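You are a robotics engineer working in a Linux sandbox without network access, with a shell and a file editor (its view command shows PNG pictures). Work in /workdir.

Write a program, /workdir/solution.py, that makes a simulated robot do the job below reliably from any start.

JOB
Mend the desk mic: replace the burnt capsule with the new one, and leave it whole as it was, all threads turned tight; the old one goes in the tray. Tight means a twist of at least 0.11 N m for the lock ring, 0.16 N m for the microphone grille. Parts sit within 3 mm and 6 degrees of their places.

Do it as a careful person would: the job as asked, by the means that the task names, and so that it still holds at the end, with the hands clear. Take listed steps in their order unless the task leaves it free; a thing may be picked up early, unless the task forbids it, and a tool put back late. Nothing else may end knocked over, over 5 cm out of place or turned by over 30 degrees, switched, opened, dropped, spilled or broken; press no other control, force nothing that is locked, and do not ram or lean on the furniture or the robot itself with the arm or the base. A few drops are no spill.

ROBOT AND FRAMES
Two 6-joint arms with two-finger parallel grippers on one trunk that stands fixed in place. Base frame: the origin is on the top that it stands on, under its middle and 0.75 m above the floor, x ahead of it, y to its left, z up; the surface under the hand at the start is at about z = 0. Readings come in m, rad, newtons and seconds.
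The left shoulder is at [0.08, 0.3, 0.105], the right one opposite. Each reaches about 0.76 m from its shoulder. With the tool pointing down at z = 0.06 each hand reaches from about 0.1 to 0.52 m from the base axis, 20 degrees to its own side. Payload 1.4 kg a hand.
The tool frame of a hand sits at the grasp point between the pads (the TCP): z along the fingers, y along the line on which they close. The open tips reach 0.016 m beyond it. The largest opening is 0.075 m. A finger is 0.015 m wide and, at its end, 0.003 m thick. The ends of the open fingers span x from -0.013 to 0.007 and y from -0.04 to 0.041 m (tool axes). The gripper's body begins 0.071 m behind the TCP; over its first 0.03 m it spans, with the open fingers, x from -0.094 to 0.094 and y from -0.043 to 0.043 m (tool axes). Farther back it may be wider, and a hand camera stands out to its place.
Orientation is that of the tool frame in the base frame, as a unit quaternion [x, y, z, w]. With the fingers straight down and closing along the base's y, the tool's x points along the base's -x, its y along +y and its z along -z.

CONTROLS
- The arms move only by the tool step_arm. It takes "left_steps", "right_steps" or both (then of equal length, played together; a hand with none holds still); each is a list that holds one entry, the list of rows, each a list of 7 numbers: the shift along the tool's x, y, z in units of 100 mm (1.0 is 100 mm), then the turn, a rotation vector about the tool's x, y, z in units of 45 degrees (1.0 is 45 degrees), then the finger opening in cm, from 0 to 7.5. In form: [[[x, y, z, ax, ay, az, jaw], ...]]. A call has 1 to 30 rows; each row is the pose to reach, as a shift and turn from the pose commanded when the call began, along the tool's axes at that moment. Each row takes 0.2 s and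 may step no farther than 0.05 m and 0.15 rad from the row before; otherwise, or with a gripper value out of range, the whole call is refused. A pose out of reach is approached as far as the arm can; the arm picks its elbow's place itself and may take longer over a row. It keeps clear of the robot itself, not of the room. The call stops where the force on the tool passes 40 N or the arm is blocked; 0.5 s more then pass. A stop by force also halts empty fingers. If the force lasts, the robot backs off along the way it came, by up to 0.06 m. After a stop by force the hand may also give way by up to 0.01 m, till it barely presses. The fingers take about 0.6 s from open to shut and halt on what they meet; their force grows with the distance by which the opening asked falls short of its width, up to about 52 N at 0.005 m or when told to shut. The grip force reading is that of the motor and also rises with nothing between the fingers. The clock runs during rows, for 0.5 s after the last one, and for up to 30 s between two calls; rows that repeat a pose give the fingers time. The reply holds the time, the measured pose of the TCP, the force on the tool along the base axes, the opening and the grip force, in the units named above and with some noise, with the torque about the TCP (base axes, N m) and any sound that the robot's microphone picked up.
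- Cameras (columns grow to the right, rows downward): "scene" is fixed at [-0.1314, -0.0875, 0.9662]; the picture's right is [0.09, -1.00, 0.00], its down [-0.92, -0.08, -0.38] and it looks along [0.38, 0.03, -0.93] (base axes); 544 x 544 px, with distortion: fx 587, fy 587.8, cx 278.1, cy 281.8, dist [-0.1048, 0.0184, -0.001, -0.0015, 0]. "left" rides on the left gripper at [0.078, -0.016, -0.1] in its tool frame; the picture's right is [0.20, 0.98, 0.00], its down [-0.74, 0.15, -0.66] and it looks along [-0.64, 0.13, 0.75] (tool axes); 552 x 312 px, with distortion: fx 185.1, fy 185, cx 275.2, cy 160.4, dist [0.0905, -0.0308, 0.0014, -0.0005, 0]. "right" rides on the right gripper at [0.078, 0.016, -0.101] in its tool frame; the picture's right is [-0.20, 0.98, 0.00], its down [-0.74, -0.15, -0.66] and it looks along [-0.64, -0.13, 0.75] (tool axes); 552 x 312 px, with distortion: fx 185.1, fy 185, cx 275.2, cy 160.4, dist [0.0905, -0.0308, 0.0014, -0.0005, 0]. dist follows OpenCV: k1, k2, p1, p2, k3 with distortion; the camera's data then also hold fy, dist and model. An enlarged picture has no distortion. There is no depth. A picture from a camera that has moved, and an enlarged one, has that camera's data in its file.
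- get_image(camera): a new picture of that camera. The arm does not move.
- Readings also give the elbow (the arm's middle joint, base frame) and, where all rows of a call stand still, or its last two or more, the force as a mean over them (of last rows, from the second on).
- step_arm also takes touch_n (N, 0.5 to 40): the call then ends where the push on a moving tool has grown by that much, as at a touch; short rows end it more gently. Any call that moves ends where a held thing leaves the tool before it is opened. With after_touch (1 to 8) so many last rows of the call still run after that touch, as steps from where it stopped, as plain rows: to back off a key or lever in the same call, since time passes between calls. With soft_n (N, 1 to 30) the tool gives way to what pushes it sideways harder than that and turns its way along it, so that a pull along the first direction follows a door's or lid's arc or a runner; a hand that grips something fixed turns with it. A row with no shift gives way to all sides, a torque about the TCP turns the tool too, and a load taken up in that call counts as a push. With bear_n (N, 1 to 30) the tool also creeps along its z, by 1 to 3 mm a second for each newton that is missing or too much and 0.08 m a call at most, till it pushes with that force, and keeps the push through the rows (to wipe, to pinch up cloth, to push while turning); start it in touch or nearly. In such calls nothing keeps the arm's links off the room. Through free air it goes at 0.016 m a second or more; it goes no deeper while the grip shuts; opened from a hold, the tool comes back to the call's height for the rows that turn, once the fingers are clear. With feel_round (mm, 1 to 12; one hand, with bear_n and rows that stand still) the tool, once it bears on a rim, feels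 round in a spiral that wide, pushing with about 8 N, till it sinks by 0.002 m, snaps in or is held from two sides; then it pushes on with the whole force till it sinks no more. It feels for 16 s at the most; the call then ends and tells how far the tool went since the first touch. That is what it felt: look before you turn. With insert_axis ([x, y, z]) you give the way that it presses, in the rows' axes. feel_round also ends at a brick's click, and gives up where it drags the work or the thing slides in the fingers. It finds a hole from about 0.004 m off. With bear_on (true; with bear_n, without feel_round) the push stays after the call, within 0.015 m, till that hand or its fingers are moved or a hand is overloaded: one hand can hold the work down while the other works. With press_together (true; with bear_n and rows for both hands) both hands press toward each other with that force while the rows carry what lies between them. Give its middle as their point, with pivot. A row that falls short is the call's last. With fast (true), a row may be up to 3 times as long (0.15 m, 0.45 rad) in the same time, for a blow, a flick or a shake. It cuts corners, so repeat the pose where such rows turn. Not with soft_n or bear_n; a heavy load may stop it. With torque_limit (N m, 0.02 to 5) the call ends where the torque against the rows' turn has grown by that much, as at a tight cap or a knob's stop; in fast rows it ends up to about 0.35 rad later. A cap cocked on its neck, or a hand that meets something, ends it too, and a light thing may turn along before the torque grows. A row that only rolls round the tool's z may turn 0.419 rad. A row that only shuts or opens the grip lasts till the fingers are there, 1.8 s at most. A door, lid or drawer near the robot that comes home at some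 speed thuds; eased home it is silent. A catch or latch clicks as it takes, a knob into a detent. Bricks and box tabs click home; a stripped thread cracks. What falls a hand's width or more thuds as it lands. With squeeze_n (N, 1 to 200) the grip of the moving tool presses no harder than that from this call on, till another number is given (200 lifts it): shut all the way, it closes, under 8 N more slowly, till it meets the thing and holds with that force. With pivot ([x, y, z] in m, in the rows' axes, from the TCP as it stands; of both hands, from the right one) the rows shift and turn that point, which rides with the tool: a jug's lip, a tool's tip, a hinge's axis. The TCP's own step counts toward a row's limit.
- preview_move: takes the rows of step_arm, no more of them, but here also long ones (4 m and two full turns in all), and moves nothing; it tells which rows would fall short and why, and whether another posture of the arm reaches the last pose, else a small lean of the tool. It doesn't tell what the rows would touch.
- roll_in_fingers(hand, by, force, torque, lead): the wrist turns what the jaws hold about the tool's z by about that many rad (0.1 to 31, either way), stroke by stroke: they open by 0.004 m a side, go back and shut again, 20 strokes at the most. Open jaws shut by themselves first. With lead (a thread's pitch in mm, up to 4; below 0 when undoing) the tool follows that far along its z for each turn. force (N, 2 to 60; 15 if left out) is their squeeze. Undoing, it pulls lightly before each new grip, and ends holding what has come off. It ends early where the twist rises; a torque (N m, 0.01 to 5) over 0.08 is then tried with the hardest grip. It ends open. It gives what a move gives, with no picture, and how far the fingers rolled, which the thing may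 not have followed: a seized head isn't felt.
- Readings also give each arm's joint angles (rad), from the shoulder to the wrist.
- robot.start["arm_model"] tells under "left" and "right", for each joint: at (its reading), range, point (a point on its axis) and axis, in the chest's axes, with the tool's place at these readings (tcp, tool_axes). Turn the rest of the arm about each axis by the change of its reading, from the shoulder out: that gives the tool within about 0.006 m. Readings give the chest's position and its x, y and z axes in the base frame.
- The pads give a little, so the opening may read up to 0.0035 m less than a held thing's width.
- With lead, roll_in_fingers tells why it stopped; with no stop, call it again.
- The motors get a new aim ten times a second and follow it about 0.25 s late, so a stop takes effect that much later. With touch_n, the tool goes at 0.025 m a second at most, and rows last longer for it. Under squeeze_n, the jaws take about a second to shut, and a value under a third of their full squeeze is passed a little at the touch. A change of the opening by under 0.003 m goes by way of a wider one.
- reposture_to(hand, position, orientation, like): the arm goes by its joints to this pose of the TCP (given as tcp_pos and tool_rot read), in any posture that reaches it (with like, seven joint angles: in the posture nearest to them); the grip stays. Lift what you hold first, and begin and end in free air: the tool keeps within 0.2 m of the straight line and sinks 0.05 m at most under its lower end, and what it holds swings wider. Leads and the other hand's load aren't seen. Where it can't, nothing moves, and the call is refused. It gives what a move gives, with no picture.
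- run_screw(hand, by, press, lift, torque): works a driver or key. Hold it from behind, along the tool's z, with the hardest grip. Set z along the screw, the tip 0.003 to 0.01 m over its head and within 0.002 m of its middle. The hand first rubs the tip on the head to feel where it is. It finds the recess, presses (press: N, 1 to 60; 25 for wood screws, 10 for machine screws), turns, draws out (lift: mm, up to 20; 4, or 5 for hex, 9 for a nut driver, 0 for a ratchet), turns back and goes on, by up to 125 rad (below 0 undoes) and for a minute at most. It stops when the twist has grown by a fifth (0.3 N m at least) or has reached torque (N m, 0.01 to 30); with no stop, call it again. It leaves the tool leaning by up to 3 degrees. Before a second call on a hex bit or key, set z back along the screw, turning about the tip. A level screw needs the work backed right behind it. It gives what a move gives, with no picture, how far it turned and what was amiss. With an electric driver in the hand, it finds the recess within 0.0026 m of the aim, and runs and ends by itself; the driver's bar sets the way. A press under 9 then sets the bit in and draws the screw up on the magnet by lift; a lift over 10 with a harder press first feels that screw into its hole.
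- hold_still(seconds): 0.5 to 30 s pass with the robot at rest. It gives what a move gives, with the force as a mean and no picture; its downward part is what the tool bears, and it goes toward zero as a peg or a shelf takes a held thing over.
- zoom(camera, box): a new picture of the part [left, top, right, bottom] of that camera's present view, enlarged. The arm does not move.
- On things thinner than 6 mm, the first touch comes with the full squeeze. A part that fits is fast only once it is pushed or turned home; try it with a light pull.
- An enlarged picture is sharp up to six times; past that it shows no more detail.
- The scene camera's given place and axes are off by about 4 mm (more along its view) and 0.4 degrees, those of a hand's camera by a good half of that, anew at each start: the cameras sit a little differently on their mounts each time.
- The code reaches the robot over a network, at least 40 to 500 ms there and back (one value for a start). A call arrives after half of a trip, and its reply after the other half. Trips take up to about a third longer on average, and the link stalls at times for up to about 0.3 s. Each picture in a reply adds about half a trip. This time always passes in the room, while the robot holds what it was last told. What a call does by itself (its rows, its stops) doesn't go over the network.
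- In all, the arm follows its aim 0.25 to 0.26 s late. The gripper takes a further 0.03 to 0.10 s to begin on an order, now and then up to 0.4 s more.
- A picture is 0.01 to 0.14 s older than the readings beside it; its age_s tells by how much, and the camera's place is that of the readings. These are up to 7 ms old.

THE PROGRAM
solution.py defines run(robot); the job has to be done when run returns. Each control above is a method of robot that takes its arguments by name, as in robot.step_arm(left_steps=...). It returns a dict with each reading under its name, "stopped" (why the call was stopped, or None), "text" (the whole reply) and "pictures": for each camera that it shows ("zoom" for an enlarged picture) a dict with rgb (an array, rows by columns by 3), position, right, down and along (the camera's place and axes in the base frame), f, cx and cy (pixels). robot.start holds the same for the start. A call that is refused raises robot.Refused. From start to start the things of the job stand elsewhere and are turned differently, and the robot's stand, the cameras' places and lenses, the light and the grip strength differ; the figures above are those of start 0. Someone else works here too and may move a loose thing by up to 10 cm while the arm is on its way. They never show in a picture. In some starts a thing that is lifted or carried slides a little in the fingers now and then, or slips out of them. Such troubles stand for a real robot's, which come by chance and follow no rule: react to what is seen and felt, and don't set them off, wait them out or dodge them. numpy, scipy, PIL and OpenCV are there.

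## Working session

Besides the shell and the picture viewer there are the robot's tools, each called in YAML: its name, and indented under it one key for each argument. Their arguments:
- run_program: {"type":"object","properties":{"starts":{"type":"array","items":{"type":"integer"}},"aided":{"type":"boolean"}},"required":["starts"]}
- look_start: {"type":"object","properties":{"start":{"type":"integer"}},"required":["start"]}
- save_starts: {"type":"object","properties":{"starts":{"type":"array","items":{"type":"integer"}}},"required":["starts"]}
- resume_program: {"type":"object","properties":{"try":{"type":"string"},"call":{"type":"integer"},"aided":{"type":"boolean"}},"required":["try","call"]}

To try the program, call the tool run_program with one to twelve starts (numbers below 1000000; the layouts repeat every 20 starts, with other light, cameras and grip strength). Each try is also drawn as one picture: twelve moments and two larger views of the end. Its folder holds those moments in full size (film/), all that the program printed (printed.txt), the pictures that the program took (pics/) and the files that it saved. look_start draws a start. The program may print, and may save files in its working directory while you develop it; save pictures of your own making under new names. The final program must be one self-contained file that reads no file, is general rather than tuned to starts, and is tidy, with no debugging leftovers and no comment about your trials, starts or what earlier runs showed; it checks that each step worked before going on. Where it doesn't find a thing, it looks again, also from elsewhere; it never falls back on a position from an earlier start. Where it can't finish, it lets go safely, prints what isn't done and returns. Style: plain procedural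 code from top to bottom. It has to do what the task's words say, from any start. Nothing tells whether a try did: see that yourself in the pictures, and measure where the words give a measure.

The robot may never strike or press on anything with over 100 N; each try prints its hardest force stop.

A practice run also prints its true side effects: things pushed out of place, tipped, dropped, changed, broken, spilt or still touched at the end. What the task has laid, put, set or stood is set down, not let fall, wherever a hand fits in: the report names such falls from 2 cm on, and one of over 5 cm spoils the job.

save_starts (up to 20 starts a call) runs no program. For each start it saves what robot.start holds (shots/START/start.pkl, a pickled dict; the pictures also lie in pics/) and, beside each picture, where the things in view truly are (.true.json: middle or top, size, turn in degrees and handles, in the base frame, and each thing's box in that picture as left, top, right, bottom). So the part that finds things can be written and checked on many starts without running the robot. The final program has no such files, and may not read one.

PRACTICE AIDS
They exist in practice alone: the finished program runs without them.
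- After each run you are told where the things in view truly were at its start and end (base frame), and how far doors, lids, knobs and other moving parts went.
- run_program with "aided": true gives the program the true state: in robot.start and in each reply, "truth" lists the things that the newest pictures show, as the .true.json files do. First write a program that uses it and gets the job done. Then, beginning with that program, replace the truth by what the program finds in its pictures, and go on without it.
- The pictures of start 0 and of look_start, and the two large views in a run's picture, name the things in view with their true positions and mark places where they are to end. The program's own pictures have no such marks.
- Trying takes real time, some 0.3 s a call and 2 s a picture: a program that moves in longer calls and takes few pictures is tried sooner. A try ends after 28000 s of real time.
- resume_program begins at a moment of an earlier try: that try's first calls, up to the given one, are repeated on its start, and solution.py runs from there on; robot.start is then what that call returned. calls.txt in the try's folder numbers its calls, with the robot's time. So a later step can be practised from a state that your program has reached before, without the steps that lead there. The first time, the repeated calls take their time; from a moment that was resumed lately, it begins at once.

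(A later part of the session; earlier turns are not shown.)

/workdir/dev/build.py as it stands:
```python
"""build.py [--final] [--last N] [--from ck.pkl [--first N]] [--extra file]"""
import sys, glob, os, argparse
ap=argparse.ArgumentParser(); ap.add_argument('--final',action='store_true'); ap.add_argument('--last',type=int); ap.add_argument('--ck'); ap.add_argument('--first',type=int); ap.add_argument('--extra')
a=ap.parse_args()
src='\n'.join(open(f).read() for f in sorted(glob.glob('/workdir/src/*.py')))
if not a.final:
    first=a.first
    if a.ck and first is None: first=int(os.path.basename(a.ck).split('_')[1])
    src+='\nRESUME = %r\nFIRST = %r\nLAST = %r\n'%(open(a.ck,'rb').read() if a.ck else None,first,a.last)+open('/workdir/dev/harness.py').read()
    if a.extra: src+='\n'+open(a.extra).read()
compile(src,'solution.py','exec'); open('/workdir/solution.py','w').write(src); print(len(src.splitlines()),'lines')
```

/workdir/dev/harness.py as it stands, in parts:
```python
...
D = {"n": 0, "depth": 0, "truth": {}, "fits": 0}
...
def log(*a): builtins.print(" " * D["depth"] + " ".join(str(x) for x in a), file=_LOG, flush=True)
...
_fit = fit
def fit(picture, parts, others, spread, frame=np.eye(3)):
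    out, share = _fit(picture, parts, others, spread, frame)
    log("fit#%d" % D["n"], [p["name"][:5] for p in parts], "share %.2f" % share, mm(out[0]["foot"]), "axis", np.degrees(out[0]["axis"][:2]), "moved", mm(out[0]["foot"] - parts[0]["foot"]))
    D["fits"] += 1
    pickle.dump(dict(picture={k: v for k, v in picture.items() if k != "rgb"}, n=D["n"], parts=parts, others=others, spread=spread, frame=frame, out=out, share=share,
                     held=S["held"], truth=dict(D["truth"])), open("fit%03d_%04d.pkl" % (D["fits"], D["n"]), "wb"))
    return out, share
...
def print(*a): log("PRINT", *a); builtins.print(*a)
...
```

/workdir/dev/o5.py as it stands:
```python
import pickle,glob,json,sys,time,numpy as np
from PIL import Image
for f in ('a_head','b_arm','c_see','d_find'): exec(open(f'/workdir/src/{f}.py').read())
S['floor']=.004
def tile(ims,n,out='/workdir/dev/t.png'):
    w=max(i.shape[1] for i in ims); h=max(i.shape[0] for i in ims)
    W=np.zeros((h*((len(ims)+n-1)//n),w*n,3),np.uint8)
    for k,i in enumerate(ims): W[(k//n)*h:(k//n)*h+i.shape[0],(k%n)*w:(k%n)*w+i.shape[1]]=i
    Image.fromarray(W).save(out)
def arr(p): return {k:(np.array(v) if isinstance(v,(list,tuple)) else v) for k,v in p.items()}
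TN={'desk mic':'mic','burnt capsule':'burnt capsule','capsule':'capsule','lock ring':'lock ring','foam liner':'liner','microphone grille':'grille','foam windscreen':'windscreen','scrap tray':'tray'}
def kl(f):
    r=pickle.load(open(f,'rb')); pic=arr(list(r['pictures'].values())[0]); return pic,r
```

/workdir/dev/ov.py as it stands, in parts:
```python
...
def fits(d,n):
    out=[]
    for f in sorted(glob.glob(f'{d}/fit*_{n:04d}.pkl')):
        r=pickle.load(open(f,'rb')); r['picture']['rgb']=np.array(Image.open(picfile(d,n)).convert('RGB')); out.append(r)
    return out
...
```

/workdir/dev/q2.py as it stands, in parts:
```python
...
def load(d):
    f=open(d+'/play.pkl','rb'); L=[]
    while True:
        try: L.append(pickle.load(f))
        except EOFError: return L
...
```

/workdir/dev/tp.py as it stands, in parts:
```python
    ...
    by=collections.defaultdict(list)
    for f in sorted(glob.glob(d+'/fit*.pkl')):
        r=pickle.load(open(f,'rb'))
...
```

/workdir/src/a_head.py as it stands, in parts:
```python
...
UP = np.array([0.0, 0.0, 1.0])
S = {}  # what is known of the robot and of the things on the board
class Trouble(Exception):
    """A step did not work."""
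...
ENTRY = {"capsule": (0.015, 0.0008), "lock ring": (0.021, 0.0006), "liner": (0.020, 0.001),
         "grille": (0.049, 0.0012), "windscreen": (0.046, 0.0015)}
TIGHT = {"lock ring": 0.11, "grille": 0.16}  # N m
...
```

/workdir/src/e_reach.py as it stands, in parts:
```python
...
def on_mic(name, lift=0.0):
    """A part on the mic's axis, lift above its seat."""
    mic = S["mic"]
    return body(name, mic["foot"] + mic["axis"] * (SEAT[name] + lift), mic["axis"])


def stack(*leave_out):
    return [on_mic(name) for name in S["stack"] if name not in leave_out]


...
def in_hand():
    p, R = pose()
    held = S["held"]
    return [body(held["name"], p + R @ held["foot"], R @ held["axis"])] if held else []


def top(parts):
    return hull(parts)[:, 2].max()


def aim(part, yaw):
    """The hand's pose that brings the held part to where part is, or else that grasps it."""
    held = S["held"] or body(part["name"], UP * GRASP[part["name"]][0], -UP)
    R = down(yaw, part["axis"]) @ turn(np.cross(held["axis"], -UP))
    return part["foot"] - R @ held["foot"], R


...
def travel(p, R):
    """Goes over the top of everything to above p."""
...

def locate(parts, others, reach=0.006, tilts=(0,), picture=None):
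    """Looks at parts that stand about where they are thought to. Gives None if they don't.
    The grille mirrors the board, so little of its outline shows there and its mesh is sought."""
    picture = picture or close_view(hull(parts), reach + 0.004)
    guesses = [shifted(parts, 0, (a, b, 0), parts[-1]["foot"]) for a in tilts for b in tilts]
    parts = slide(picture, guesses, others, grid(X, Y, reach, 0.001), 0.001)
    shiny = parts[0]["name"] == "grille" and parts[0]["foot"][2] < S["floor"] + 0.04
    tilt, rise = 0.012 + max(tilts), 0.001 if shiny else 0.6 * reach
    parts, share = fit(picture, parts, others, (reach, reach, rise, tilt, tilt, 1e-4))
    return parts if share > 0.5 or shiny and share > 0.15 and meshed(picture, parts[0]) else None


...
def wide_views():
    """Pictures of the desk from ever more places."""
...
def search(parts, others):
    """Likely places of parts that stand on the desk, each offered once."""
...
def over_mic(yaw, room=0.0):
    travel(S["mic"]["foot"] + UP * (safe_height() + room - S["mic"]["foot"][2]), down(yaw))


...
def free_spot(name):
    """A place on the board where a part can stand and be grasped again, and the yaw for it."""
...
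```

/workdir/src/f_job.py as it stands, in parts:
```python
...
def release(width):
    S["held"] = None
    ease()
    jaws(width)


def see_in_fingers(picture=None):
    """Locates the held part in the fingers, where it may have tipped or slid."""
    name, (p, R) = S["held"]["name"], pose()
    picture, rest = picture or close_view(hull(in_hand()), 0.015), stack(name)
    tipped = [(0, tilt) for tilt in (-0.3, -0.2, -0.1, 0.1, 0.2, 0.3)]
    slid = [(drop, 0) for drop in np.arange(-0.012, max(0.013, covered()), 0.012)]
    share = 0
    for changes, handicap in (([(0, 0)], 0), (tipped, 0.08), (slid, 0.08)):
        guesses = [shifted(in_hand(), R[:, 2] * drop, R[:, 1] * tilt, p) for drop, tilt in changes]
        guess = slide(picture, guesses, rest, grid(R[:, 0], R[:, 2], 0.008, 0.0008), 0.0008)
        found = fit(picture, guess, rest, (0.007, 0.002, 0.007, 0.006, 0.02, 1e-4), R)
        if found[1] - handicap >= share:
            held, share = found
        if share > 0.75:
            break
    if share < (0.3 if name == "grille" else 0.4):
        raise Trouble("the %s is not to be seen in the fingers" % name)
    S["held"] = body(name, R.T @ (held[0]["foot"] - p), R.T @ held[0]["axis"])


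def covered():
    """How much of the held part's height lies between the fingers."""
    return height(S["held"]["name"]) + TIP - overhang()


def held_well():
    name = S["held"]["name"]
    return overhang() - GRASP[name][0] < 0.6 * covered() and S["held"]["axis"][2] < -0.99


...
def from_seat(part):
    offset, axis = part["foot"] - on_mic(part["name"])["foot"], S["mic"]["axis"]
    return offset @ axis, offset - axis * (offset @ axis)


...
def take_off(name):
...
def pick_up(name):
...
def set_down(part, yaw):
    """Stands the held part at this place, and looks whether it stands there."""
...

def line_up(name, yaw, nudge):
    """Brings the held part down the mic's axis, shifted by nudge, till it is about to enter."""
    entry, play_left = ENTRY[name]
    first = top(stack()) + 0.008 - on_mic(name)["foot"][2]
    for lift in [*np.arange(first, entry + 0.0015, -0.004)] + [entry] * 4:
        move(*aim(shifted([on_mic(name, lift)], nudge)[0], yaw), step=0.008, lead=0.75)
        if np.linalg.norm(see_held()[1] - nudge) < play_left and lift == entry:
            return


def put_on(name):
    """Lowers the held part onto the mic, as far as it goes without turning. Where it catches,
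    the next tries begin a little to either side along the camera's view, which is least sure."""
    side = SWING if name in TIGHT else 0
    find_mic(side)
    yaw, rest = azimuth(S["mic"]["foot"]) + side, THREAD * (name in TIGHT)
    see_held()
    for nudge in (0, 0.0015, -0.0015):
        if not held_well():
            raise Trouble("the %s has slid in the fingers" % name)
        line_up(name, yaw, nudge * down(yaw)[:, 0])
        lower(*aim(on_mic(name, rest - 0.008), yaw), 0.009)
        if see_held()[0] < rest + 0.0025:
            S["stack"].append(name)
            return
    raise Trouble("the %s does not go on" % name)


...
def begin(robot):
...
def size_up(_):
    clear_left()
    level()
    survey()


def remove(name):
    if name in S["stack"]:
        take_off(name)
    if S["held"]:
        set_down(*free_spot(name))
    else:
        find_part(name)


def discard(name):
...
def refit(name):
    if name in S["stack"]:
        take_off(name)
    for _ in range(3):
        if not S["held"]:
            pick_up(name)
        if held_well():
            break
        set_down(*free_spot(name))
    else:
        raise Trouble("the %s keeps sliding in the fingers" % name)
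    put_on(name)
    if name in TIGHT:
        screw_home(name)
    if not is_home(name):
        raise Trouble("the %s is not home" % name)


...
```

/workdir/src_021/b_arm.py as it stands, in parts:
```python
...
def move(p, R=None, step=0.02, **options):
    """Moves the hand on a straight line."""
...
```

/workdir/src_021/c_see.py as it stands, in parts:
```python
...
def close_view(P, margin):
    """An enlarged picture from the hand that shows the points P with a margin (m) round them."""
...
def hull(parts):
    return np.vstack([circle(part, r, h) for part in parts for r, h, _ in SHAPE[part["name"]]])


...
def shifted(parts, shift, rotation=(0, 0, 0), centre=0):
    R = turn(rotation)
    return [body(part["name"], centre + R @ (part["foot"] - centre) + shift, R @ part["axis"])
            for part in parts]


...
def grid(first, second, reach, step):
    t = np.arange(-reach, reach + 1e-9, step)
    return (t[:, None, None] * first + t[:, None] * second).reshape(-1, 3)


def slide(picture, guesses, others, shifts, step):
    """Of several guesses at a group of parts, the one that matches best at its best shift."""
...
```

```bash
cd /workdir && python3 - <<'EOF'
def sub(path, old, new):
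    s=open(path).read(); assert s.count(old)==1,(path,old,s.count(old)); open(path,'w').write(s.replace(old,new))
F='src/f_job.py'
sub(F,'''    tipped = [(0, tilt) for tilt in (-0.3, -0.2, -0.1, 0.1, 0.2, 0.3)]
    slid = [(drop, 0) for drop in np.arange(-0.012, max(0.013, covered()), 0.012)]
    share = 0
    for changes, handicap in (([(0, 0)], 0), (tipped, 0.08), (slid, 0.08)):
        guesses = [shifted(in_hand(), R[:, 2] * drop, R[:, 1] * tilt, p) for drop, tilt in changes]
        guess = slide(picture, guesses, rest, grid(R[:, 0], R[:, 2], 0.008, 0.0008), 0.0008)
        found = fit(picture, guess, rest, (0.007, 0.002, 0.007, 0.006, 0.02, 1e-4), R)
        if found[1] - handicap >= share:
            held, share = found
        if share > 0.75:
            break
''','''    slid = [(drop, 0) for drop in np.arange(-0.012, max(0.013, covered()), 0.012)]
    tipped = [(0, tilt) for tilt in (-0.3, -0.2, 0.2, 0.3)]
    share = 0
    for changes, enough, handicap in (([(0, 0)], 1, 0), (slid, 0.75, 0.08), (tipped, 0.62, 0.15)):
        if share < enough:
            guesses = [shifted(in_hand(), R[:, 2] * drop, R[:, 1] * tilt, p)
                       for drop, tilt in changes]
            guess = slide(picture, guesses, rest, grid(R[:, 0], R[:, 2], 0.008, 0.0008), 0.0008)
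            found = fit(picture, guess, rest, (0.007, 0.002, 0.007, 0.006, 0.01, 1e-4), R)
            if found[1] - handicap >= share:
                held, share = found
''')
sub(F,'''    for lift in [*np.arange(first, entry + 0.0015, -0.004)] + [entry] * 4:
        move(''','''    for lift in [*np.arange(first, entry + 0.0015, -0.004)] + [entry] * 4:
        if not held_well():
            raise Trouble("the %s has slid in the fingers" % name)
        move(''')
sub(F,'''        if not held_well():
            raise Trouble("the %s has slid in the fingers" % name)
        line_up(''','''        line_up(''')
sub(F,'''        if not S["held"]:
            pick_up(name)
        if held_well():
            break
        set_down(*free_spot(name))
''','''        if S["held"]:
            set_down(*free_spot(name))
        pick_up(name)
        if held_well():
            break
''')
sub('src/a_head.py','"windscreen": (0.046, 0.0015)','"windscreen": (0.042, 0.0012)')
EOF
W=140 dev/lg.sh 022_start21 ">> take_off \(grille" 0 400 | grep -A32 "#96 " | grep -v -E "T (ring|wind|burnt|tray|capsule|mic|liner)|'mic'"; W=140 dev/lg.sh 022_start25 ">> take_off \(grille" 0 400 | grep -B14 -A3 -E "see_in_fingers|>> set_down" | head -30| grep -v -E "T (ring|wind|burnt|tray|capsule|mic|liner)|'mic'"
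```

```text
#96 184.7 r4 [222.9 -84.2 178.3] yaw 161 F [1.3, 1.4, 0.1] w 43.6 31 
 T grille (226, -83, 176) 148.0 1
#97 190.3 r24 [226.2 -89.1 180.4] yaw -10 F [1.7, 2.7, -0.5] w 43.6 31 
 T grille (227, -87, 180) -22.0 2
<< free_spot (grille[234. 16. 6.8], 31.16)
>> set_down (grille[234. 16. 6.8], 31.16)
 #99 193.5 r7 [233.3 13. 183. ] yaw 31 F [-0.7, -2.5, -1.2] w 43.6 30 
 T grille (234, 13, 157) 19.0 12
 fit#100 ['grill'] share 0.50 [231.7 14.2 146.4] axis [-4.2 -6.7]
 fit#100 ['grill'] share 0.55 [232.9 14.9 143. ] axis [0.8 -3.7]
 fit#100 ['grill'] share 0.75 [235.1 17.2 129.9] axis [-4.3 -6.8]
 << see_in_fingers [2.9 -0.6 53.1] [0.1 -0.1]
 #101 195.9 r5 [235.3 18.9 103.6] yaw 32 F [0.1, 0.4, 0.5] w 43.6 31 
 T grille (235, 16, 78) 21.0 5
 #102 197.5 r4 [236.5 19. 84.6] yaw 31 F [0.7, 0.9, 0.1] w 43.6 30 
 T grille (235, 16, 59) 21.0 5
 #103 200.1 r8 {'touch_n': 12} [236.6 17.4 64. ] yaw 31 F [1.4, 1.5, 8.1] w 43.6 30 
 T grille (236, 15, 39) 20.0 5
 #104 201.2 r1 [236.3 16.6 56.1] yaw 31 F [1.0, 0.4, 0.6] w 69.5 0 
 T grille (237, 16, 37) 21.0 0
 #105 203.3 r7 [237.3 18. 94.9] yaw 31 F [-0.4, 0.3, -1.1] w 69.5 0 
 fit#106 ['grill'] share 0.51 [234.8 14.6 7.7] axis [-0. -0.1]
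== checkpoint 03 106 zero [1.4 1.4 3.1] mount [80.2 16.9 -98.7] far 0.334 floor 0.0068
>>>> remove liner
>> take_off (liner)
 #107 204.9 r1 [237.5 18.4 97.6] yaw 31 F [0.3, 1.2, -0.9] w 58.3 0 
 #108 207.0 r7 [237.9 18.7 157.8] yaw 31 F [0.4, 0.3, -0.9] w 58.3 0 
 #109 209.0 r6 [224.7 -86.6 160.6] yaw 52 F [1.7, 1.6, 1.0] w 58.3 0 
 #111 211.2 r4 [227.9 -89.2 152.3] yaw 52 F [1.1, 1.9, 1.7] w 58.3 0 
 #112 212.7 r4 [226.6 -88.2 152.3] yaw 52 F [-0.7, -0.3, -1.7] w 58.3 0 
 #113 214.2 r4 [228.3 -88.3 152.6] yaw 51 F [-2.1, -0.2, -1.1] w 58.3 0 
 #114 216.7 r8 {'touch_n': 5.0} [228.1 -87.6 123.3] yaw 52 F [0.9, 1.2, 1.7] w 58.3 0 
 << see_held (0.01206, [0.6 -0.8 0. ]) [0.9 -0.1 30.6] [-0.4 -0. ]
 #100 193.7 r10 [219.9 -87.5 167.5] yaw 162 F [-0.2, -2.0, -0.9] w 43.5 36 
 T grille (230, -84, 165) 149.0 1
 fit#101 ['grill'] share 0.80 [220.4 -87.7 137. ] axis [0.2 0.1]
 << see_held (0.05511, [-0.3 0.9 -0. ]) [0.8 -0. 30.5] [-0.2 -0.1]
#102 195.9 r4 [220.2 -88. 178.8] yaw 162 F [-0.4, -0.6, -1.9] w 43.5 36 
 T grille (230, -85, 176) 149.0 1
#103 201.7 r25 [221.8 -90.1 179.5] yaw -10 F [0.4, 2.1, -0.2] w 43.2 35 
 T grille (228, -86, 173) -21.0 2
<< free_spot (grille[262. 20. 7.5], 117.7)
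>> set_down (grille[262. 20. 7.5], 117.7)
 #105 206.8 r19 [258.5 16.2 181.1] yaw 118 F [-1.7, -3.0, -1.8] w 43.2 36 
 T grille (268, 17, 173) 107.0 8
 fit#106 ['grill'] share 0.95 [261.1 19.1 145.6] axis [-3.2 -6.5]
 << see_in_fingers [1.5 0.1 35.7] [-0.2 -0.1]
 #107 209.1 r6 [260.5 20.8 88.3] yaw 118 F [0.0, -0.5, -0.1] w 43.2 35 
 T grille (270, 21, 80) 107.0 0
 #108 210.4 r3 [262.4 22.2 67.7] yaw 118 F [0.7, 0.1, 0.9] w 43.2 36 
--
 #133 248.6 r1 {'squeeze_n': 25} [223.8 -87.7 124.7] yaw 52 F [1.1, 1.7, 0.1] w 34.0 26 
 #134 250.7 r7 [223. -87.4 149.5] yaw 53 F [-0.3, -1.4, -1.5] w 34.0 26 
 fit#135 ['liner'] share 0.89 [221.2 -89.6 129. ] axis [0.2 0.4]
```

```bash
cd /workdir && cat > dev/sl2.py <<'EOF'
# slides by the truth: change of the distance between the TCP and the held part's middle from call to call
import re,sys,glob,numpy as np
for run in sys.argv[1:]:
  for d in sorted(glob.glob('/workdir/runs/%s_start*'%run),key=lambda s:int(s.split('start')[1])):
    step=None; out=[]; last=None; ctx=''
    key={'windscreen':'wind','grille':'grille','liner':'liner','lock':'ring','burnt':'burnt','capsule':'capsule'}
    p=None; w=99
    for l in open(d+'/log.txt'):
        if m:=re.search(r'>>>> (\w+) (\w+)',l): step=m[1][:3]; name=key.get(m[2]); last=None
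        elif m:=re.search(r'>> (\w+)',l): ctx=m[1]
        if m:=re.search(r'#(\d+) \S+ rows (\d+) (\{.*\})? *\[\s*(\S+)\s+(\S+)\s+(\S+?)\s*\] yaw.* w (\S+) (\S+)',l):
            n=m[1]; p=np.array([float(m[i]) for i in (4,5,6)]); grip=float(m[8])>8; fresh=True; opt=m[3]
            if not grip: last=None
        if step and (m:=re.search(r'T (\w+) \((-?\d+), (-?\d+), (-?\d+)\)',l)) and m[1]==name and p is not None and grip and fresh:
            fresh=False; dz=p[2]-float(m[4])
            if last is not None and dz-last>3.5 and ctx not in('unscrew','screw_home'): out.append('#%s %s-%s/%s %.0f (z %.0f);'%(n,step,name,ctx,dz-last,p[2]))
            last=dz
    if out: print(d.split('/')[-1],*out)
EOF
python3 dev/sl2.py 015 016 017 018 020 021 022 | cut -c1-250
```

```text
017_start2 #214 rem-burnt/put_in_tray 5 (z 142);
018_start2 #214 rem-burnt/put_in_tray 4 (z 144);
018_start11 #200 rem-burnt/put_in_tray 5 (z 146);
020_start3 #241 rem-burnt/put_in_tray 4 (z 154);
020_start4 #226 rem-burnt/put_in_tray 4 (z 139);
020_start6 #232 rem-burnt/put_in_tray 4 (z 142);
020_start7 #215 rem-burnt/put_in_tray 4 (z 151);
020_start13 #216 rem-burnt/put_in_tray 4 (z 154);
020_start15 #430 ref-grille/put_on 30 (z 170);
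020_start16 #220 rem-burnt/put_in_tray 4 (z 147);
021_start22 #192 rem-ring/set_down 4 (z 156);
021_start23 #221 rem-burnt/put_in_tray 4 (z 160);
021_start24 #220 rem-burnt/put_in_tray 4 (z 153); #228 rem-burnt/set_down 4 (z 61);
021_start31 #211 rem-burnt/put_in_tray 4 (z 152);
022_start15 #213 dis-burnt/put_in_tray 4 (z 154);
022_start21 #99 rem-grille/set_down 26 (z 183); #218 dis-burnt/put_in_tray 4 (z 155);
022_start22 #219 dis-burnt/put_in_tray 4 (z 151);
022_start33 #215 dis-burnt/put_in_tray 4 (z 153);
022_start34 #222 dis-burnt/put_in_tray 6 (z 158); #370 ref-liner/put_on 4 (z 160);
022_start35 #220 dis-burnt/put_in_tray 4 (z 152);
022_start38 #291 ref-ring/put_on 4 (z 156);
```

```bash
cd /workdir && cat >> dev/harness.py <<'EOF'
_call2 = call
def call(control, **arguments):
    """Injected slips: D['drop'] = (calls to skip, row) opens the fingers for a moment."""
    if control == "step_arm" and D.get("drop") and S["held"] and "right_steps" in arguments and "squeeze_n" not in arguments:
        skip, row = D["drop"]
        rows = arguments["right_steps"][0]
        if skip or len(rows) < 3: D["drop"] = (max(0, skip - 1), row)
        else:
            row = min(row, len(rows) - 2); D["drop"] = None
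            for r in rows[row:row + 2]: r[6] = S["reading"]["right_width"] * 100 + 0.7
            rows += [list(rows[-1][:6]) + [0] for _ in range(4)]
            log("INJECT drop at row", row)
    reply = _call2(control, **arguments)
    D["last_truth"] = {**D.get("last_truth", {}), **{t["name"]: t for t in reply.get("truth") or [] if t["name"] in _TN}}
    return reply
EOF
cat > dev/x_drop.py <<'EOF'
def run(robot):
    begin(robot); size_up(None)
    rng = np.random.default_rng(int(abs(S["mic"]["foot"][1]) * 1e6))
    out = []
    for name in ("windscreen", "grille", "liner", "lock ring", "burnt capsule", "capsule"):
        try:
            if name == "capsule":
                pick_up(name); target = aim(on_mic(name, 0.04), 50)
            else:
                take_off(name); target = aim(*free_spot(name))
            D["drop"] = (0, int(rng.integers(2, 5)) if name != "capsule" else 0)
            try: travel(*target)
            except Trouble as e: pass
            D["drop"] = None
            release(0.075)
            over_mic(-10)
            for i, picture in zip(range(4), wide_views()):
                out.append(dict(name=name, pic=picture, truth=dict(D["last_truth"]), S={k: S[k] for k in ("mic", "floor", "far")}, stack=list(S["stack"])))
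            t = [v for k, v in D["last_truth"].items() if name.split()[-1] in k and ("burnt" in k) == ("burnt" in name)]
            builtins.print(name, [(np.round(v["centre"], 3).tolist(), v.get("tilt")) for v in t])
            pickle.dump(out, open("drops.pkl", "wb"))
        except Trouble as e:
            builtins.print(name, e); break
EOF
python3 dev/build.py --extra dev/x_drop.py
```

```text
1414 lines
```

run_program:
  starts: [2,9,14,16]
  aided: true

```text
start 2: the program ran to its end; ended at 458 s after 268 calls; force stops 0; side effects: mend burnt was dropped, not set down; picture: runs/023_start2/film.png
truly, at the start (base frame, m): capsule middle [0.303, -0.329, 0.023], turned 112.0 degrees; foam windscreen middle [0.231, -0.135, 0.123], turned -90.0 degrees; microphone grille middle [0.231, -0.135, 0.111], turned -90.0 degrees; scrap tray top [0.231, 0.127, 0.01], turned -90.0 degrees; red wire middle [0.363, 0.262, 0.012]; small speaker middle [0.383, 0.262, 0.008], turned -104.0 degrees; tab key middle [0.421, 0.22, 0.027], slid to -0.0 (shut 0.0, open 0.004); wooden plug middle [0.415, 0.275, 0.003], turned -90.0 degrees; tilde key middle [0.44, 0.227, 0.028], slid to -0.0 (shut 0.0, open 0.004); caps lock key middle [0.403, 0.215, 0.026], slid to -0.0 (shut 0.0, open 0.004); speaker lead middle [0.425, 0.285, 0.002]; left control key middle [0.365, 0.215, 0.025], slid to -0.0 (shut 0.0, open 0.004); left shift key middle [0.385, 0.208, 0.026], slid to -0.0 (shut 0.0, open 0.004); escape key middle [0.463, 0.23, 0.029], slid to -0.0 (shut 0.0, open 0.004); desk mic leaflet middle [0.433, -0.247, 0.115], turned -90.0 degrees; one key middle [0.442, 0.208, 0.028], slid to -0.0 (shut 0.0, open 0.004)
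truly, at the end (base frame, m): capsule middle [0.302, -0.329, 0.023], turned 112.0 degrees; foam liner middle [0.054, -0.185, 0.017], turned 8.0 degrees; foam windscreen middle [0.244, -0.217, 0.033], turned -133.0 degrees; lock ring middle [0.186, -0.158, 0.021], turned 90.0 degrees; microphone grille middle [0.291, 0.0, 0.029], turned -48.0 degrees; burnt capsule middle [0.191, 0.047, 0.023], turned -135.0 degrees; scrap tray top [0.231, 0.127, 0.01], turned -90.0 degrees; plush toy middle [0.281, 0.528, 0.021]; patch cable middle [0.307, 0.453, 0.003]; mute box lead middle [0.343, 0.667, 0.066]; microphone cable middle [0.391, 0.548, 0.005]; wire connector middle [0.391, 0.498, 0.002], turned -95.0 degrees; jack plug middle [0.39, 0.453, 0.005], turned -25.0 degrees; desk mic leaflet middle [0.433, -0.247, 0.115], turned -90.0 degrees; white test notes sheet middle [0.296, 0.746, 0.052], its own corners [[0.19, 0.818, 0.056], [0.264, 0.624, 0.028], [0.403, 0.676, 0.036], [0.327, 0.866, 0.086]], 100% lying open; kitchen scale middle [0.32, -0.57, 0.009], turned -90.0 degrees
truly, parts that move: tab key slides from 0 (shut) to 4 (open) mm: -0 at the start, -0 to -0 on the way, -0 at the end; tilde key slides from 0 (shut) to 4 (open) mm: -0 at the start, -0 to -0 on the way, -0 at the end; caps lock key slides from 0 (shut) to 4 (open) mm: -0 at the start, -0 to -0 on the way, -0 at the end; left control key slides from 0 (shut) to 4 (open) mm: -0 at the start, -0 to -0 on the way, -0 at the end; left shift key slides from 0 (shut) to 4 (open) mm: -0 at the start, -0 to -0 on the way, -0 at the end; escape key slides from 0 (shut) to 4 (open) mm: -0 at the start, -0 to -0 on the way, -0 at the end; one key slides from 0 (shut) to 4 (open) mm: -0 at the start, -0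 to -0 on the way, -0 at the end; right control key slides from 0 (shut) to 4 (open) mm: -0 at the start, -0 to -0 on the way, -0 at the end
windscreen [([0.242, -0.215, 0.033], 0)]
grille [([0.291, 0.0, 0.029], 90)]
liner [([0.054, -0.185, 0.017], 90)]
lock ring [([0.186, -0.158, 0.021], 147)]
burnt capsule [([0.191, 0.047, 0.023], 0)]
capsule [([0.302, -0.329, 0.023], 0)]

start 9: the program ran to its end; ended at 455 s after 252 calls; force stops 0; side effects: none; picture: runs/023_start9/film.png
truly, at the start (base frame, m): capsule middle [0.22, -0.362, 0.023], turned -75.0 degrees; foam windscreen middle [0.231, -0.185, 0.123], turned -90.0 degrees; microphone grille middle [0.231, -0.185, 0.111], turned -90.0 degrees; scrap tray top [0.231, 0.077, 0.01], turned -90.0 degrees; barrel plug middle [0.447, 0.322, 0.005], turned -80.0 degrees; desk mic leaflet middle [0.433, -0.297, 0.115], turned -90.0 degrees; speaker lead middle [0.425, 0.235, 0.002]; wooden plug middle [0.415, 0.225, 0.003], turned -90.0 degrees; small speaker middle [0.383, 0.212, 0.008], turned -104.0 degrees; red wire middle [0.363, 0.212, 0.012]; adapter cord middle [0.475, 0.253, 0.01]; tilde key middle [0.44, 0.177, 0.028], slid to -0.0 (shut 0.0, open 0.004); tab key middle [0.421, 0.17, 0.027], slid to -0.0 (shut 0.0, open 0.004); caps lock key middle [0.403, 0.165, 0.026], slid to -0.0 (shut 0.0, open 0.004); desk mic middle [0.231, -0.185, 0.051], turned -90.0 degrees; jack plug middle [0.39, 0.403, 0.005], turned -25.0 degrees
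truly, at the end (base frame, m): capsule middle [0.219, -0.363, 0.023], turned -75.0 degrees; foam liner middle [0.223, -0.294, 0.019], turned -148.0 degrees; foam windscreen middle [0.251, -0.021, 0.035], turned 1.0 degrees; lock ring middle [0.226, -0.252, 0.012], turned -7.0 degrees; microphone grille middle [0.287, -0.34, 0.029], turned 18.0 degrees; burnt capsule middle [0.244, -0.122, 0.023], turned 100.0 degrees; scrap tray top [0.231, 0.077, 0.01], turned -90.0 degrees; plush toy middle [0.281, 0.478, 0.021]; mute box lead middle [0.343, 0.617, 0.066]; white test notes sheet middle [0.296, 0.696, 0.052], its own corners [[0.19, 0.768, 0.056], [0.264, 0.574, 0.028], [0.403, 0.626, 0.036], [0.327, 0.816, 0.086]], 100% lying open; patch cable middle [0.307, 0.403, 0.003]; desk mic leaflet middle [0.433, -0.297, 0.115], turned -90.0 degrees; microphone cable middle [0.391, 0.498, 0.005]; desk mic middle [0.231, -0.186, 0.051], turned -86.0 degrees; wire connector middle [0.391, 0.448, 0.002], turned -95.0 degrees; red tin lid middle [0.304, 0.717, 0.02], turned -72.0 degrees
truly, parts that move: tilde key slides from 0 (shut) to 4 (open) mm: -0 at the start, -0 to -0 on the way, -0 at the end; tab key slides from 0 (shut) to 4 (open) mm: -0 at the start, -0 to -0 on the way, -0 at the end; caps lock key slides from 0 (shut) to 4 (open) mm: -0 at the start, -0 to -0 on the way, -0 at the end; right control key slides from 0 (shut) to 4 (open) mm: -0 at the start, -0 to -0 on the way, -0 at the end; menu key slides from 0 (shut) to 4 (open) mm: -0 at the start, -0 to -0 on the way, -0 at the end; function key slides from 0 (shut) to 4 (open) mm: -0 at the start, -0 to -0 on the way, -0 at the end; right shift key slides from 0 (shut) to 4 (open) mm: -0 at the start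, -0 to -0 on the way, -0 at the end; right alt key slides from 0 (shut) to 4 (open) mm: -0 at the start, -0 to -0 on the way, -0 at the end
windscreen [([0.251, -0.021, 0.035], 90)]
grille [([0.287, -0.34, 0.029], 90)]
liner [([0.223, -0.294, 0.019], 0)]
lock ring [([0.226, -0.252, 0.012], 0)]
burnt capsule [([0.235, -0.177, 0.113], 0)]
capsule [([0.219, -0.363, 0.023], 0)]

start 14: the program ran to its end; ended at 413 s after 249 calls; force stops 0; side effects: mend burnt was dropped, not set down; picture: runs/023_start14/film.png
truly, at the start (base frame, m): capsule middle [0.237, -0.195, 0.023], turned 53.0 degrees; foam windscreen middle [0.231, -0.085, 0.123], turned -90.0 degrees; microphone grille middle [0.231, -0.085, 0.111], turned -90.0 degrees; scrap tray top [0.231, 0.177, 0.01], turned -90.0 degrees; caps lock key middle [0.403, 0.265, 0.026], slid to -0.0 (shut 0.0, open 0.004); tab key middle [0.421, 0.27, 0.027], slid to -0.0 (shut 0.0, open 0.004); left shift key middle [0.385, 0.258, 0.026], slid to -0.0 (shut 0.0, open 0.004); tilde key middle [0.44, 0.277, 0.028], slid to -0.0 (shut 0.0, open 0.004); left control key middle [0.365, 0.265, 0.025], slid to -0.0 (shut 0.0, open 0.004); q key middle [0.424, 0.246, 0.027], slid to -0.0 (shut 0.0, open 0.004); one key middle [0.442, 0.258, 0.028], slid to -0.0 (shut 0.0, open 0.004); a key middle [0.406, 0.239, 0.026], slid to -0.0 (shut 0.0, open 0.004); escape key middle [0.463, 0.28, 0.029], slid to -0.0 (shut 0.0, open 0.004); system key middle [0.367, 0.241, 0.025], slid to -0.0 (shut 0.0, open 0.004); small speaker middle [0.383, 0.312, 0.008], turned -104.0 degrees; red wire middle [0.363, 0.312, 0.012]
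truly, at the end (base frame, m): foam liner middle [0.236, 0.006, 0.019], turned -123.0 degrees; foam windscreen middle [0.241, -0.204, 0.033], turned -143.0 degrees; lock ring middle [0.209, -0.147, 0.012], turned 21.0 degrees; microphone grille middle [0.334, 0.024, 0.028], turned -57.0 degrees; burnt capsule middle [0.338, -0.136, 0.019], turned -175.0 degrees; scrap tray top [0.231, 0.177, 0.01], turned -90.0 degrees; plush toy middle [0.281, 0.578, 0.021]; desk mic middle [0.228, -0.086, 0.051], turned -85.0 degrees; jack plug middle [0.26, 0.442, 0.005], turned -91.0 degrees; patch cable middle [0.307, 0.503, 0.003]; cream project board middle [0.251, -0.085, 0.003], turned -90.0 degrees; desk mic leaflet middle [0.433, -0.197, 0.115], turned -90.0 degrees; jack plug middle [0.39, 0.503, 0.005], turned -25.0 degrees; microphone cable middle [0.391, 0.598, 0.005]; mute box lead middle [0.343, 0.717, 0.066]; right control key middle [0.396, 0.006, 0.025], slid to -0.0 (shut 0.0, open 0.004)
truly, parts that move: caps lock key slides from 0 (shut) to 4 (open) mm: -0 at the start, -0 to -0 on the way, -0 at the end; tab key slides from 0 (shut) to 4 (open) mm: -0 at the start, -0 to -0 on the way, -0 at the end; left shift key slides from 0 (shut) to 4 (open) mm: -0 at the start, -0 to -0 on the way, -0 at the end; tilde key slides from 0 (shut) to 4 (open) mm: -0 at the start, -0 to -0 on the way, -0 at the end; left control key slides from 0 (shut) to 4 (open) mm: -0 at the start, -0 to -0 on the way, -0 at the end; q key slides from 0 (shut) to 4 (open) mm: -0 at the start, -0 to -0 on the way, -0 at the end; one key slides from 0 (shut) to 4 (open) mm: -0 at the start, -0 to -0 on the way, -0 at the end; a key slides from 0 (shut) to 4 (open) mm: -0 at the start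, -0 to -0 on the way, -0 at the end
windscreen [([0.241, -0.191, 0.033], 0)]
grille [([0.334, 0.024, 0.028], 89)]
liner [([0.236, 0.006, 0.019], 0)]
lock ring [([0.212, -0.145, 0.018], 21)]
burnt capsule [([0.338, -0.136, 0.019], 96)]
capsule the capsule is not to be seen

start 16: the program ran to its end; ended at 378 s after 236 calls; force stops 0; side effects: mend burnt was dropped, not set down; picture: runs/023_start16/film.png
truly, at the start (base frame, m): capsule middle [0.26, -0.262, 0.023], turned -17.0 degrees; foam windscreen middle [0.231, -0.085, 0.123], turned -90.0 degrees; scrap tray top [0.231, 0.177, 0.01], turned -90.0 degrees; caps lock key middle [0.403, 0.265, 0.026], slid to -0.0 (shut 0.0, open 0.004); tab key middle [0.421, 0.27, 0.027], slid to -0.0 (shut 0.0, open 0.004); left shift key middle [0.385, 0.258, 0.026], slid to -0.0 (shut 0.0, open 0.004); tilde key middle [0.44, 0.277, 0.028], slid to -0.0 (shut 0.0, open 0.004); left control key middle [0.365, 0.265, 0.025], slid to -0.0 (shut 0.0, open 0.004); q key middle [0.424, 0.246, 0.027], slid to -0.0 (shut 0.0, open 0.004); one key middle [0.442, 0.258, 0.028], slid to -0.0 (shut 0.0, open 0.004); a key middle [0.406, 0.239, 0.026], slid to -0.0 (shut 0.0, open 0.004); escape key middle [0.463, 0.28, 0.029], slid to -0.0 (shut 0.0, open 0.004); system key middle [0.367, 0.241, 0.025], slid to -0.0 (shut 0.0, open 0.004); small speaker middle [0.383, 0.312, 0.008], turned -104.0 degrees; red wire middle [0.363, 0.312, 0.012]; z key middle [0.388, 0.227, 0.025], slid to -0.0 (shut 0.0, open 0.004)
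truly, at the end (base frame, m): capsule middle [0.299, -0.191, 0.023], turned -27.0 degrees; foam liner middle [0.246, -0.34, 0.019], turned -153.0 degrees; foam windscreen middle [0.228, -0.17, 0.033], turned -178.0 degrees; lock ring middle [0.218, -0.158, 0.065], turned -49.0 degrees; microphone grille middle [0.258, 0.09, 0.029], turned -20.0 degrees; burnt capsule middle [0.237, 0.015, 0.023], turned 108.0 degrees; scrap tray top [0.231, 0.181, 0.01], turned -89.0 degrees; plush toy middle [0.281, 0.578, 0.021]; jack plug middle [0.26, 0.442, 0.005], turned -91.0 degrees; desk mic leaflet middle [0.433, -0.197, 0.115], turned -90.0 degrees; patch cable middle [0.307, 0.503, 0.003]; desk mic middle [0.23, -0.086, 0.051], turned -88.0 degrees; cream project board middle [0.251, -0.085, 0.003], turned -90.0 degrees; jack plug middle [0.39, 0.503, 0.005], turned -25.0 degrees; wire connector middle [0.391, 0.548, 0.002], turned -95.0 degrees; microphone cable middle [0.391, 0.598, 0.005]
truly, parts that move: caps lock key slides from 0 (shut) to 4 (open) mm: -0 at the start, -0 to -0 on the way, -0 at the end; tab key slides from 0 (shut) to 4 (open) mm: -0 at the start, -0 to -0 on the way, -0 at the end; left shift key slides from 0 (shut) to 4 (open) mm: -0 at the start, -0 to -0 on the way, -0 at the end; tilde key slides from 0 (shut) to 4 (open) mm: -0 at the start, -0 to -0 on the way, -0 at the end; left control key slides from 0 (shut) to 4 (open) mm: -0 at the start, -0 to -0 on the way, -0 at the end; q key slides from 0 (shut) to 4 (open) mm: -0 at the start, -0 to -0 on the way, -0 at the end; one key slides from 0 (shut) to 4 (open) mm: -0 at the start, -0 to -0 on the way, -0 at the end; a key slides from 0 (shut) to 4 (open) mm: -0 at the start, -0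 to -0 on the way, -0 at the end
windscreen [([0.228, -0.169, 0.033], 0)]
grille [([0.255, 0.073, 0.029], 90)]
liner [([0.246, -0.34, 0.019], 0)]
lock ring [([0.218, -0.158, 0.065], 0)]
burnt capsule [([0.237, 0.015, 0.023], 180)]
capsule the capsule is not where it was
```

```bash
cd /workdir && cat > dev/dv.py <<'EOF'
exec(open('/workdir/dev/ov.py').read().split("if __name__")[0])
ims=[]
for s in (2,9,14,16):
    W=pickle.load(open('/workdir/runs/023_start%d/drops.pkl'%s,'rb'))
    ims.append(W[-4]['pic']['rgb'])
print(W[-4]['truth']['microphone grille'])
tile(ims,2)
EOF
python3 dev/dv.py
```

```text
{'name': 'microphone grille', 'centre': [0.258, 0.09, 0.029], 'size': [0.045, 0.045, 0.062], 'yaw': -20.0, 'tilt': 90, 'foot_top_z': [0.004, 0.053]}
```

View /workdir/dev/t.png

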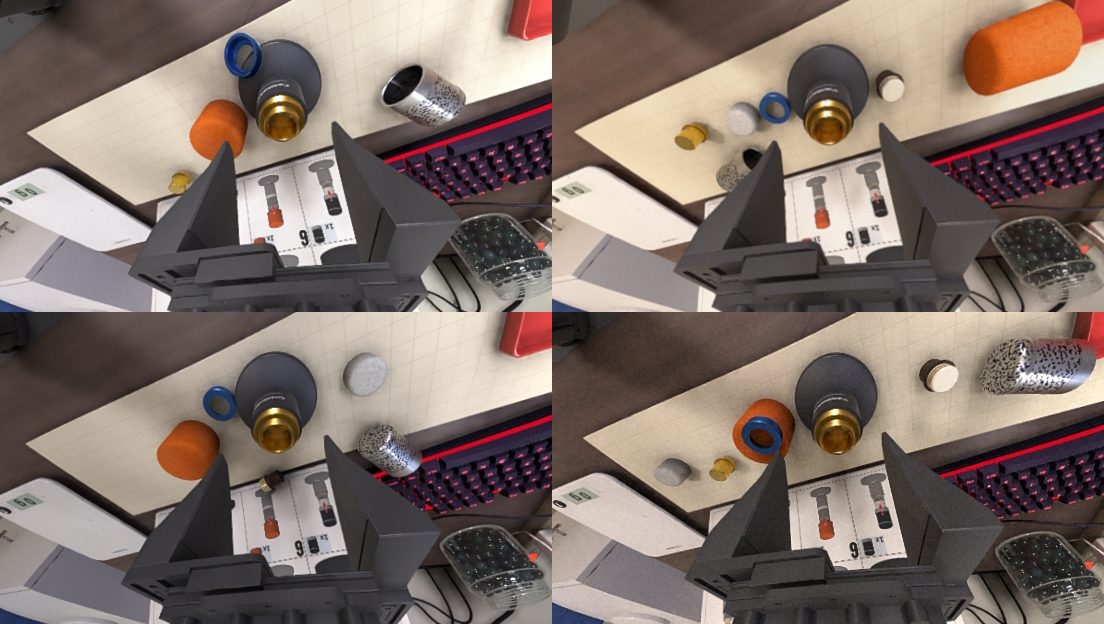

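```bash
cd /workdir && python3 - <<'EOF'
def sub(path, old, new):
    s=open(path).read(); assert s.count(old)==1,(path,old,s.count(old)); open(path,'w').write(s.replace(old,new))
E='src/e_reach.py'
sub(E,'def locate(parts, others, reach=0.006, tilts=(0,), picture=None):','def locate(parts, others, reach=0.006, tilts=(0,), lifts=(0,), picture=None):')
sub(E,'''    picture = picture or close_view(hull(parts), reach + 0.004)
    guesses = [shifted(parts, 0, (a, b, 0), parts[-1]["foot"]) for a in tilts for b in tilts]
''','''    picture = picture or close_view(hull(parts + shifted(parts, max(lifts) * UP)), reach + 0.004)
    guesses = [shifted(parts, lift * UP, (a, b, 0), parts[-1]["foot"])
               for a in tilts for b in tilts for lift in lifts]
''')
EOF
cat dev/o5.py | head -20; cat > dev/pe.py <<'EOF'
exec(open('/workdir/dev/ov.py').read().split("if __name__")[0])
import collections
np.set_printoptions(precision=2,suppress=True,linewidth=170)
ORDER=['mic','burnt capsule','lock ring','liner','grille','windscreen']
res=collections.defaultdict(list); _fit=fit
def fit(*a,**k):
    global SH
    r=_fit(*a,**k); SH=r[1]; return r
S['floor']=.005
for d in sorted(glob.glob('/workdir/runs/022_start*')):
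    seen=set()
    for f in sorted(glob.glob(d+'/fit*.pkl')):
        r=pickle.load(open(f,'rb'))
        if r['held'] or r['parts'][0]['name']!='mic' or r['picture']['tool'][0][2]<.13+r['out'][-1]['foot'][2]*0: continue
        names=[p['name'] for p in r['parts']+r['others']]
        names=sorted(names,key=lambda n:ORDER.index(n) if n in ORDER else 1)
        key=tuple(names)
        if key in seen or r['picture']['tool'][0][2]<top(r['out']+r['others'])+.025: continue
        seen.add(key); pic=fits(d,r['n'])[0]['picture']; S['mic']=r['out'][0]; S['stack']=list(names)
        lifts=np.arange(0,.056,.004)
        o=locate([on_mic(names[-1])],stack(names[-1]),lifts=lifts,picture=pic); res['there',names[-1]].append(SH)
        if o and abs(from_seat(o[0])[0])>.004: print('wrong lift',d,r['n'],names[-1],from_seat(o[0]))
        if len(names)<6:
            nxt=ORDER[len(names)]; locate([on_mic(nxt)],stack(),lifts=lifts,picture=pic); res['gone',nxt].append(SH)
for k in sorted(res): print(k,len(res[k]),np.percentile(res[k],[0,10,50,90,100]))
EOF
time python3 dev/pe.py
```

```text
import pickle,glob,json,sys,time,numpy as np
from PIL import Image
for f in ('a_head','b_arm','c_see','d_find'): exec(open(f'/workdir/src/{f}.py').read())
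S['floor']=.004
def tile(ims,n,out='/workdir/dev/t.png'):
    w=max(i.shape[1] for i in ims); h=max(i.shape[0] for i in ims)
    W=np.zeros((h*((len(ims)+n-1)//n),w*n,3),np.uint8)
    for k,i in enumerate(ims): W[(k//n)*h:(k//n)*h+i.shape[0],(k%n)*w:(k%n)*w+i.shape[1]]=i
    Image.fromarray(W).save(out)
def arr(p): return {k:(np.array(v) if isinstance(v,(list,tuple)) else v) for k,v in p.items()}
TN={'desk mic':'mic','burnt capsule':'burnt capsule','capsule':'capsule','lock ring':'lock ring','foam liner':'liner','microphone grille':'grille','foam windscreen':'windscreen','scrap tray':'tray'}
def kl(f):
    r=pickle.load(open(f,'rb')); pic=arr(list(r['pictures'].values())[0]); return pic,rTraceback (most recent call last):
  File "/workdir/dev/pe.py", line 18, in <module>
    if key in seen or r['picture']['tool'][0][2]<top(r['out']+r['others'])+.025: continue
                                                 ^^^
NameError: name 'top' is not defined

real	0m0.794s
user	0m0.684s
sys	0m0.123s
```

```bash
cd /workdir && sed -i "s/('a_head','b_arm','c_see','d_find')/('a_head','b_arm','c_see','d_find','e_reach','f_job')/" dev/o5.py && time python3 dev/pe.py
```

```text
('gone', 'grille') 24 [0.1  0.17 0.28 0.34 0.35]
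('gone', 'liner') 24 [0.41 0.42 0.45 0.48 0.49]
('gone', 'lock ring') 24 [0.5  0.53 0.6  0.64 0.67]
('gone', 'windscreen') 24 [0.16 0.26 0.31 0.36 0.37]
('there', 'burnt capsule') 12 [0.71 0.79 0.86 0.86 0.88]
('there', 'capsule') 12 [0.77 0.8  0.85 0.88 0.88]
('there', 'grille') 24 [0.29 0.76 0.86 0.91 0.91]
('there', 'liner') 24 [0.69 0.79 0.88 0.91 0.97]
('there', 'lock ring') 24 [0.63 0.71 0.85 0.93 0.95]
('there', 'windscreen') 24 [0.21 0.96 0.98 0.99 1.  ]
real	0m39.243s
user	0m37.054s
sys	0m1.918s
```

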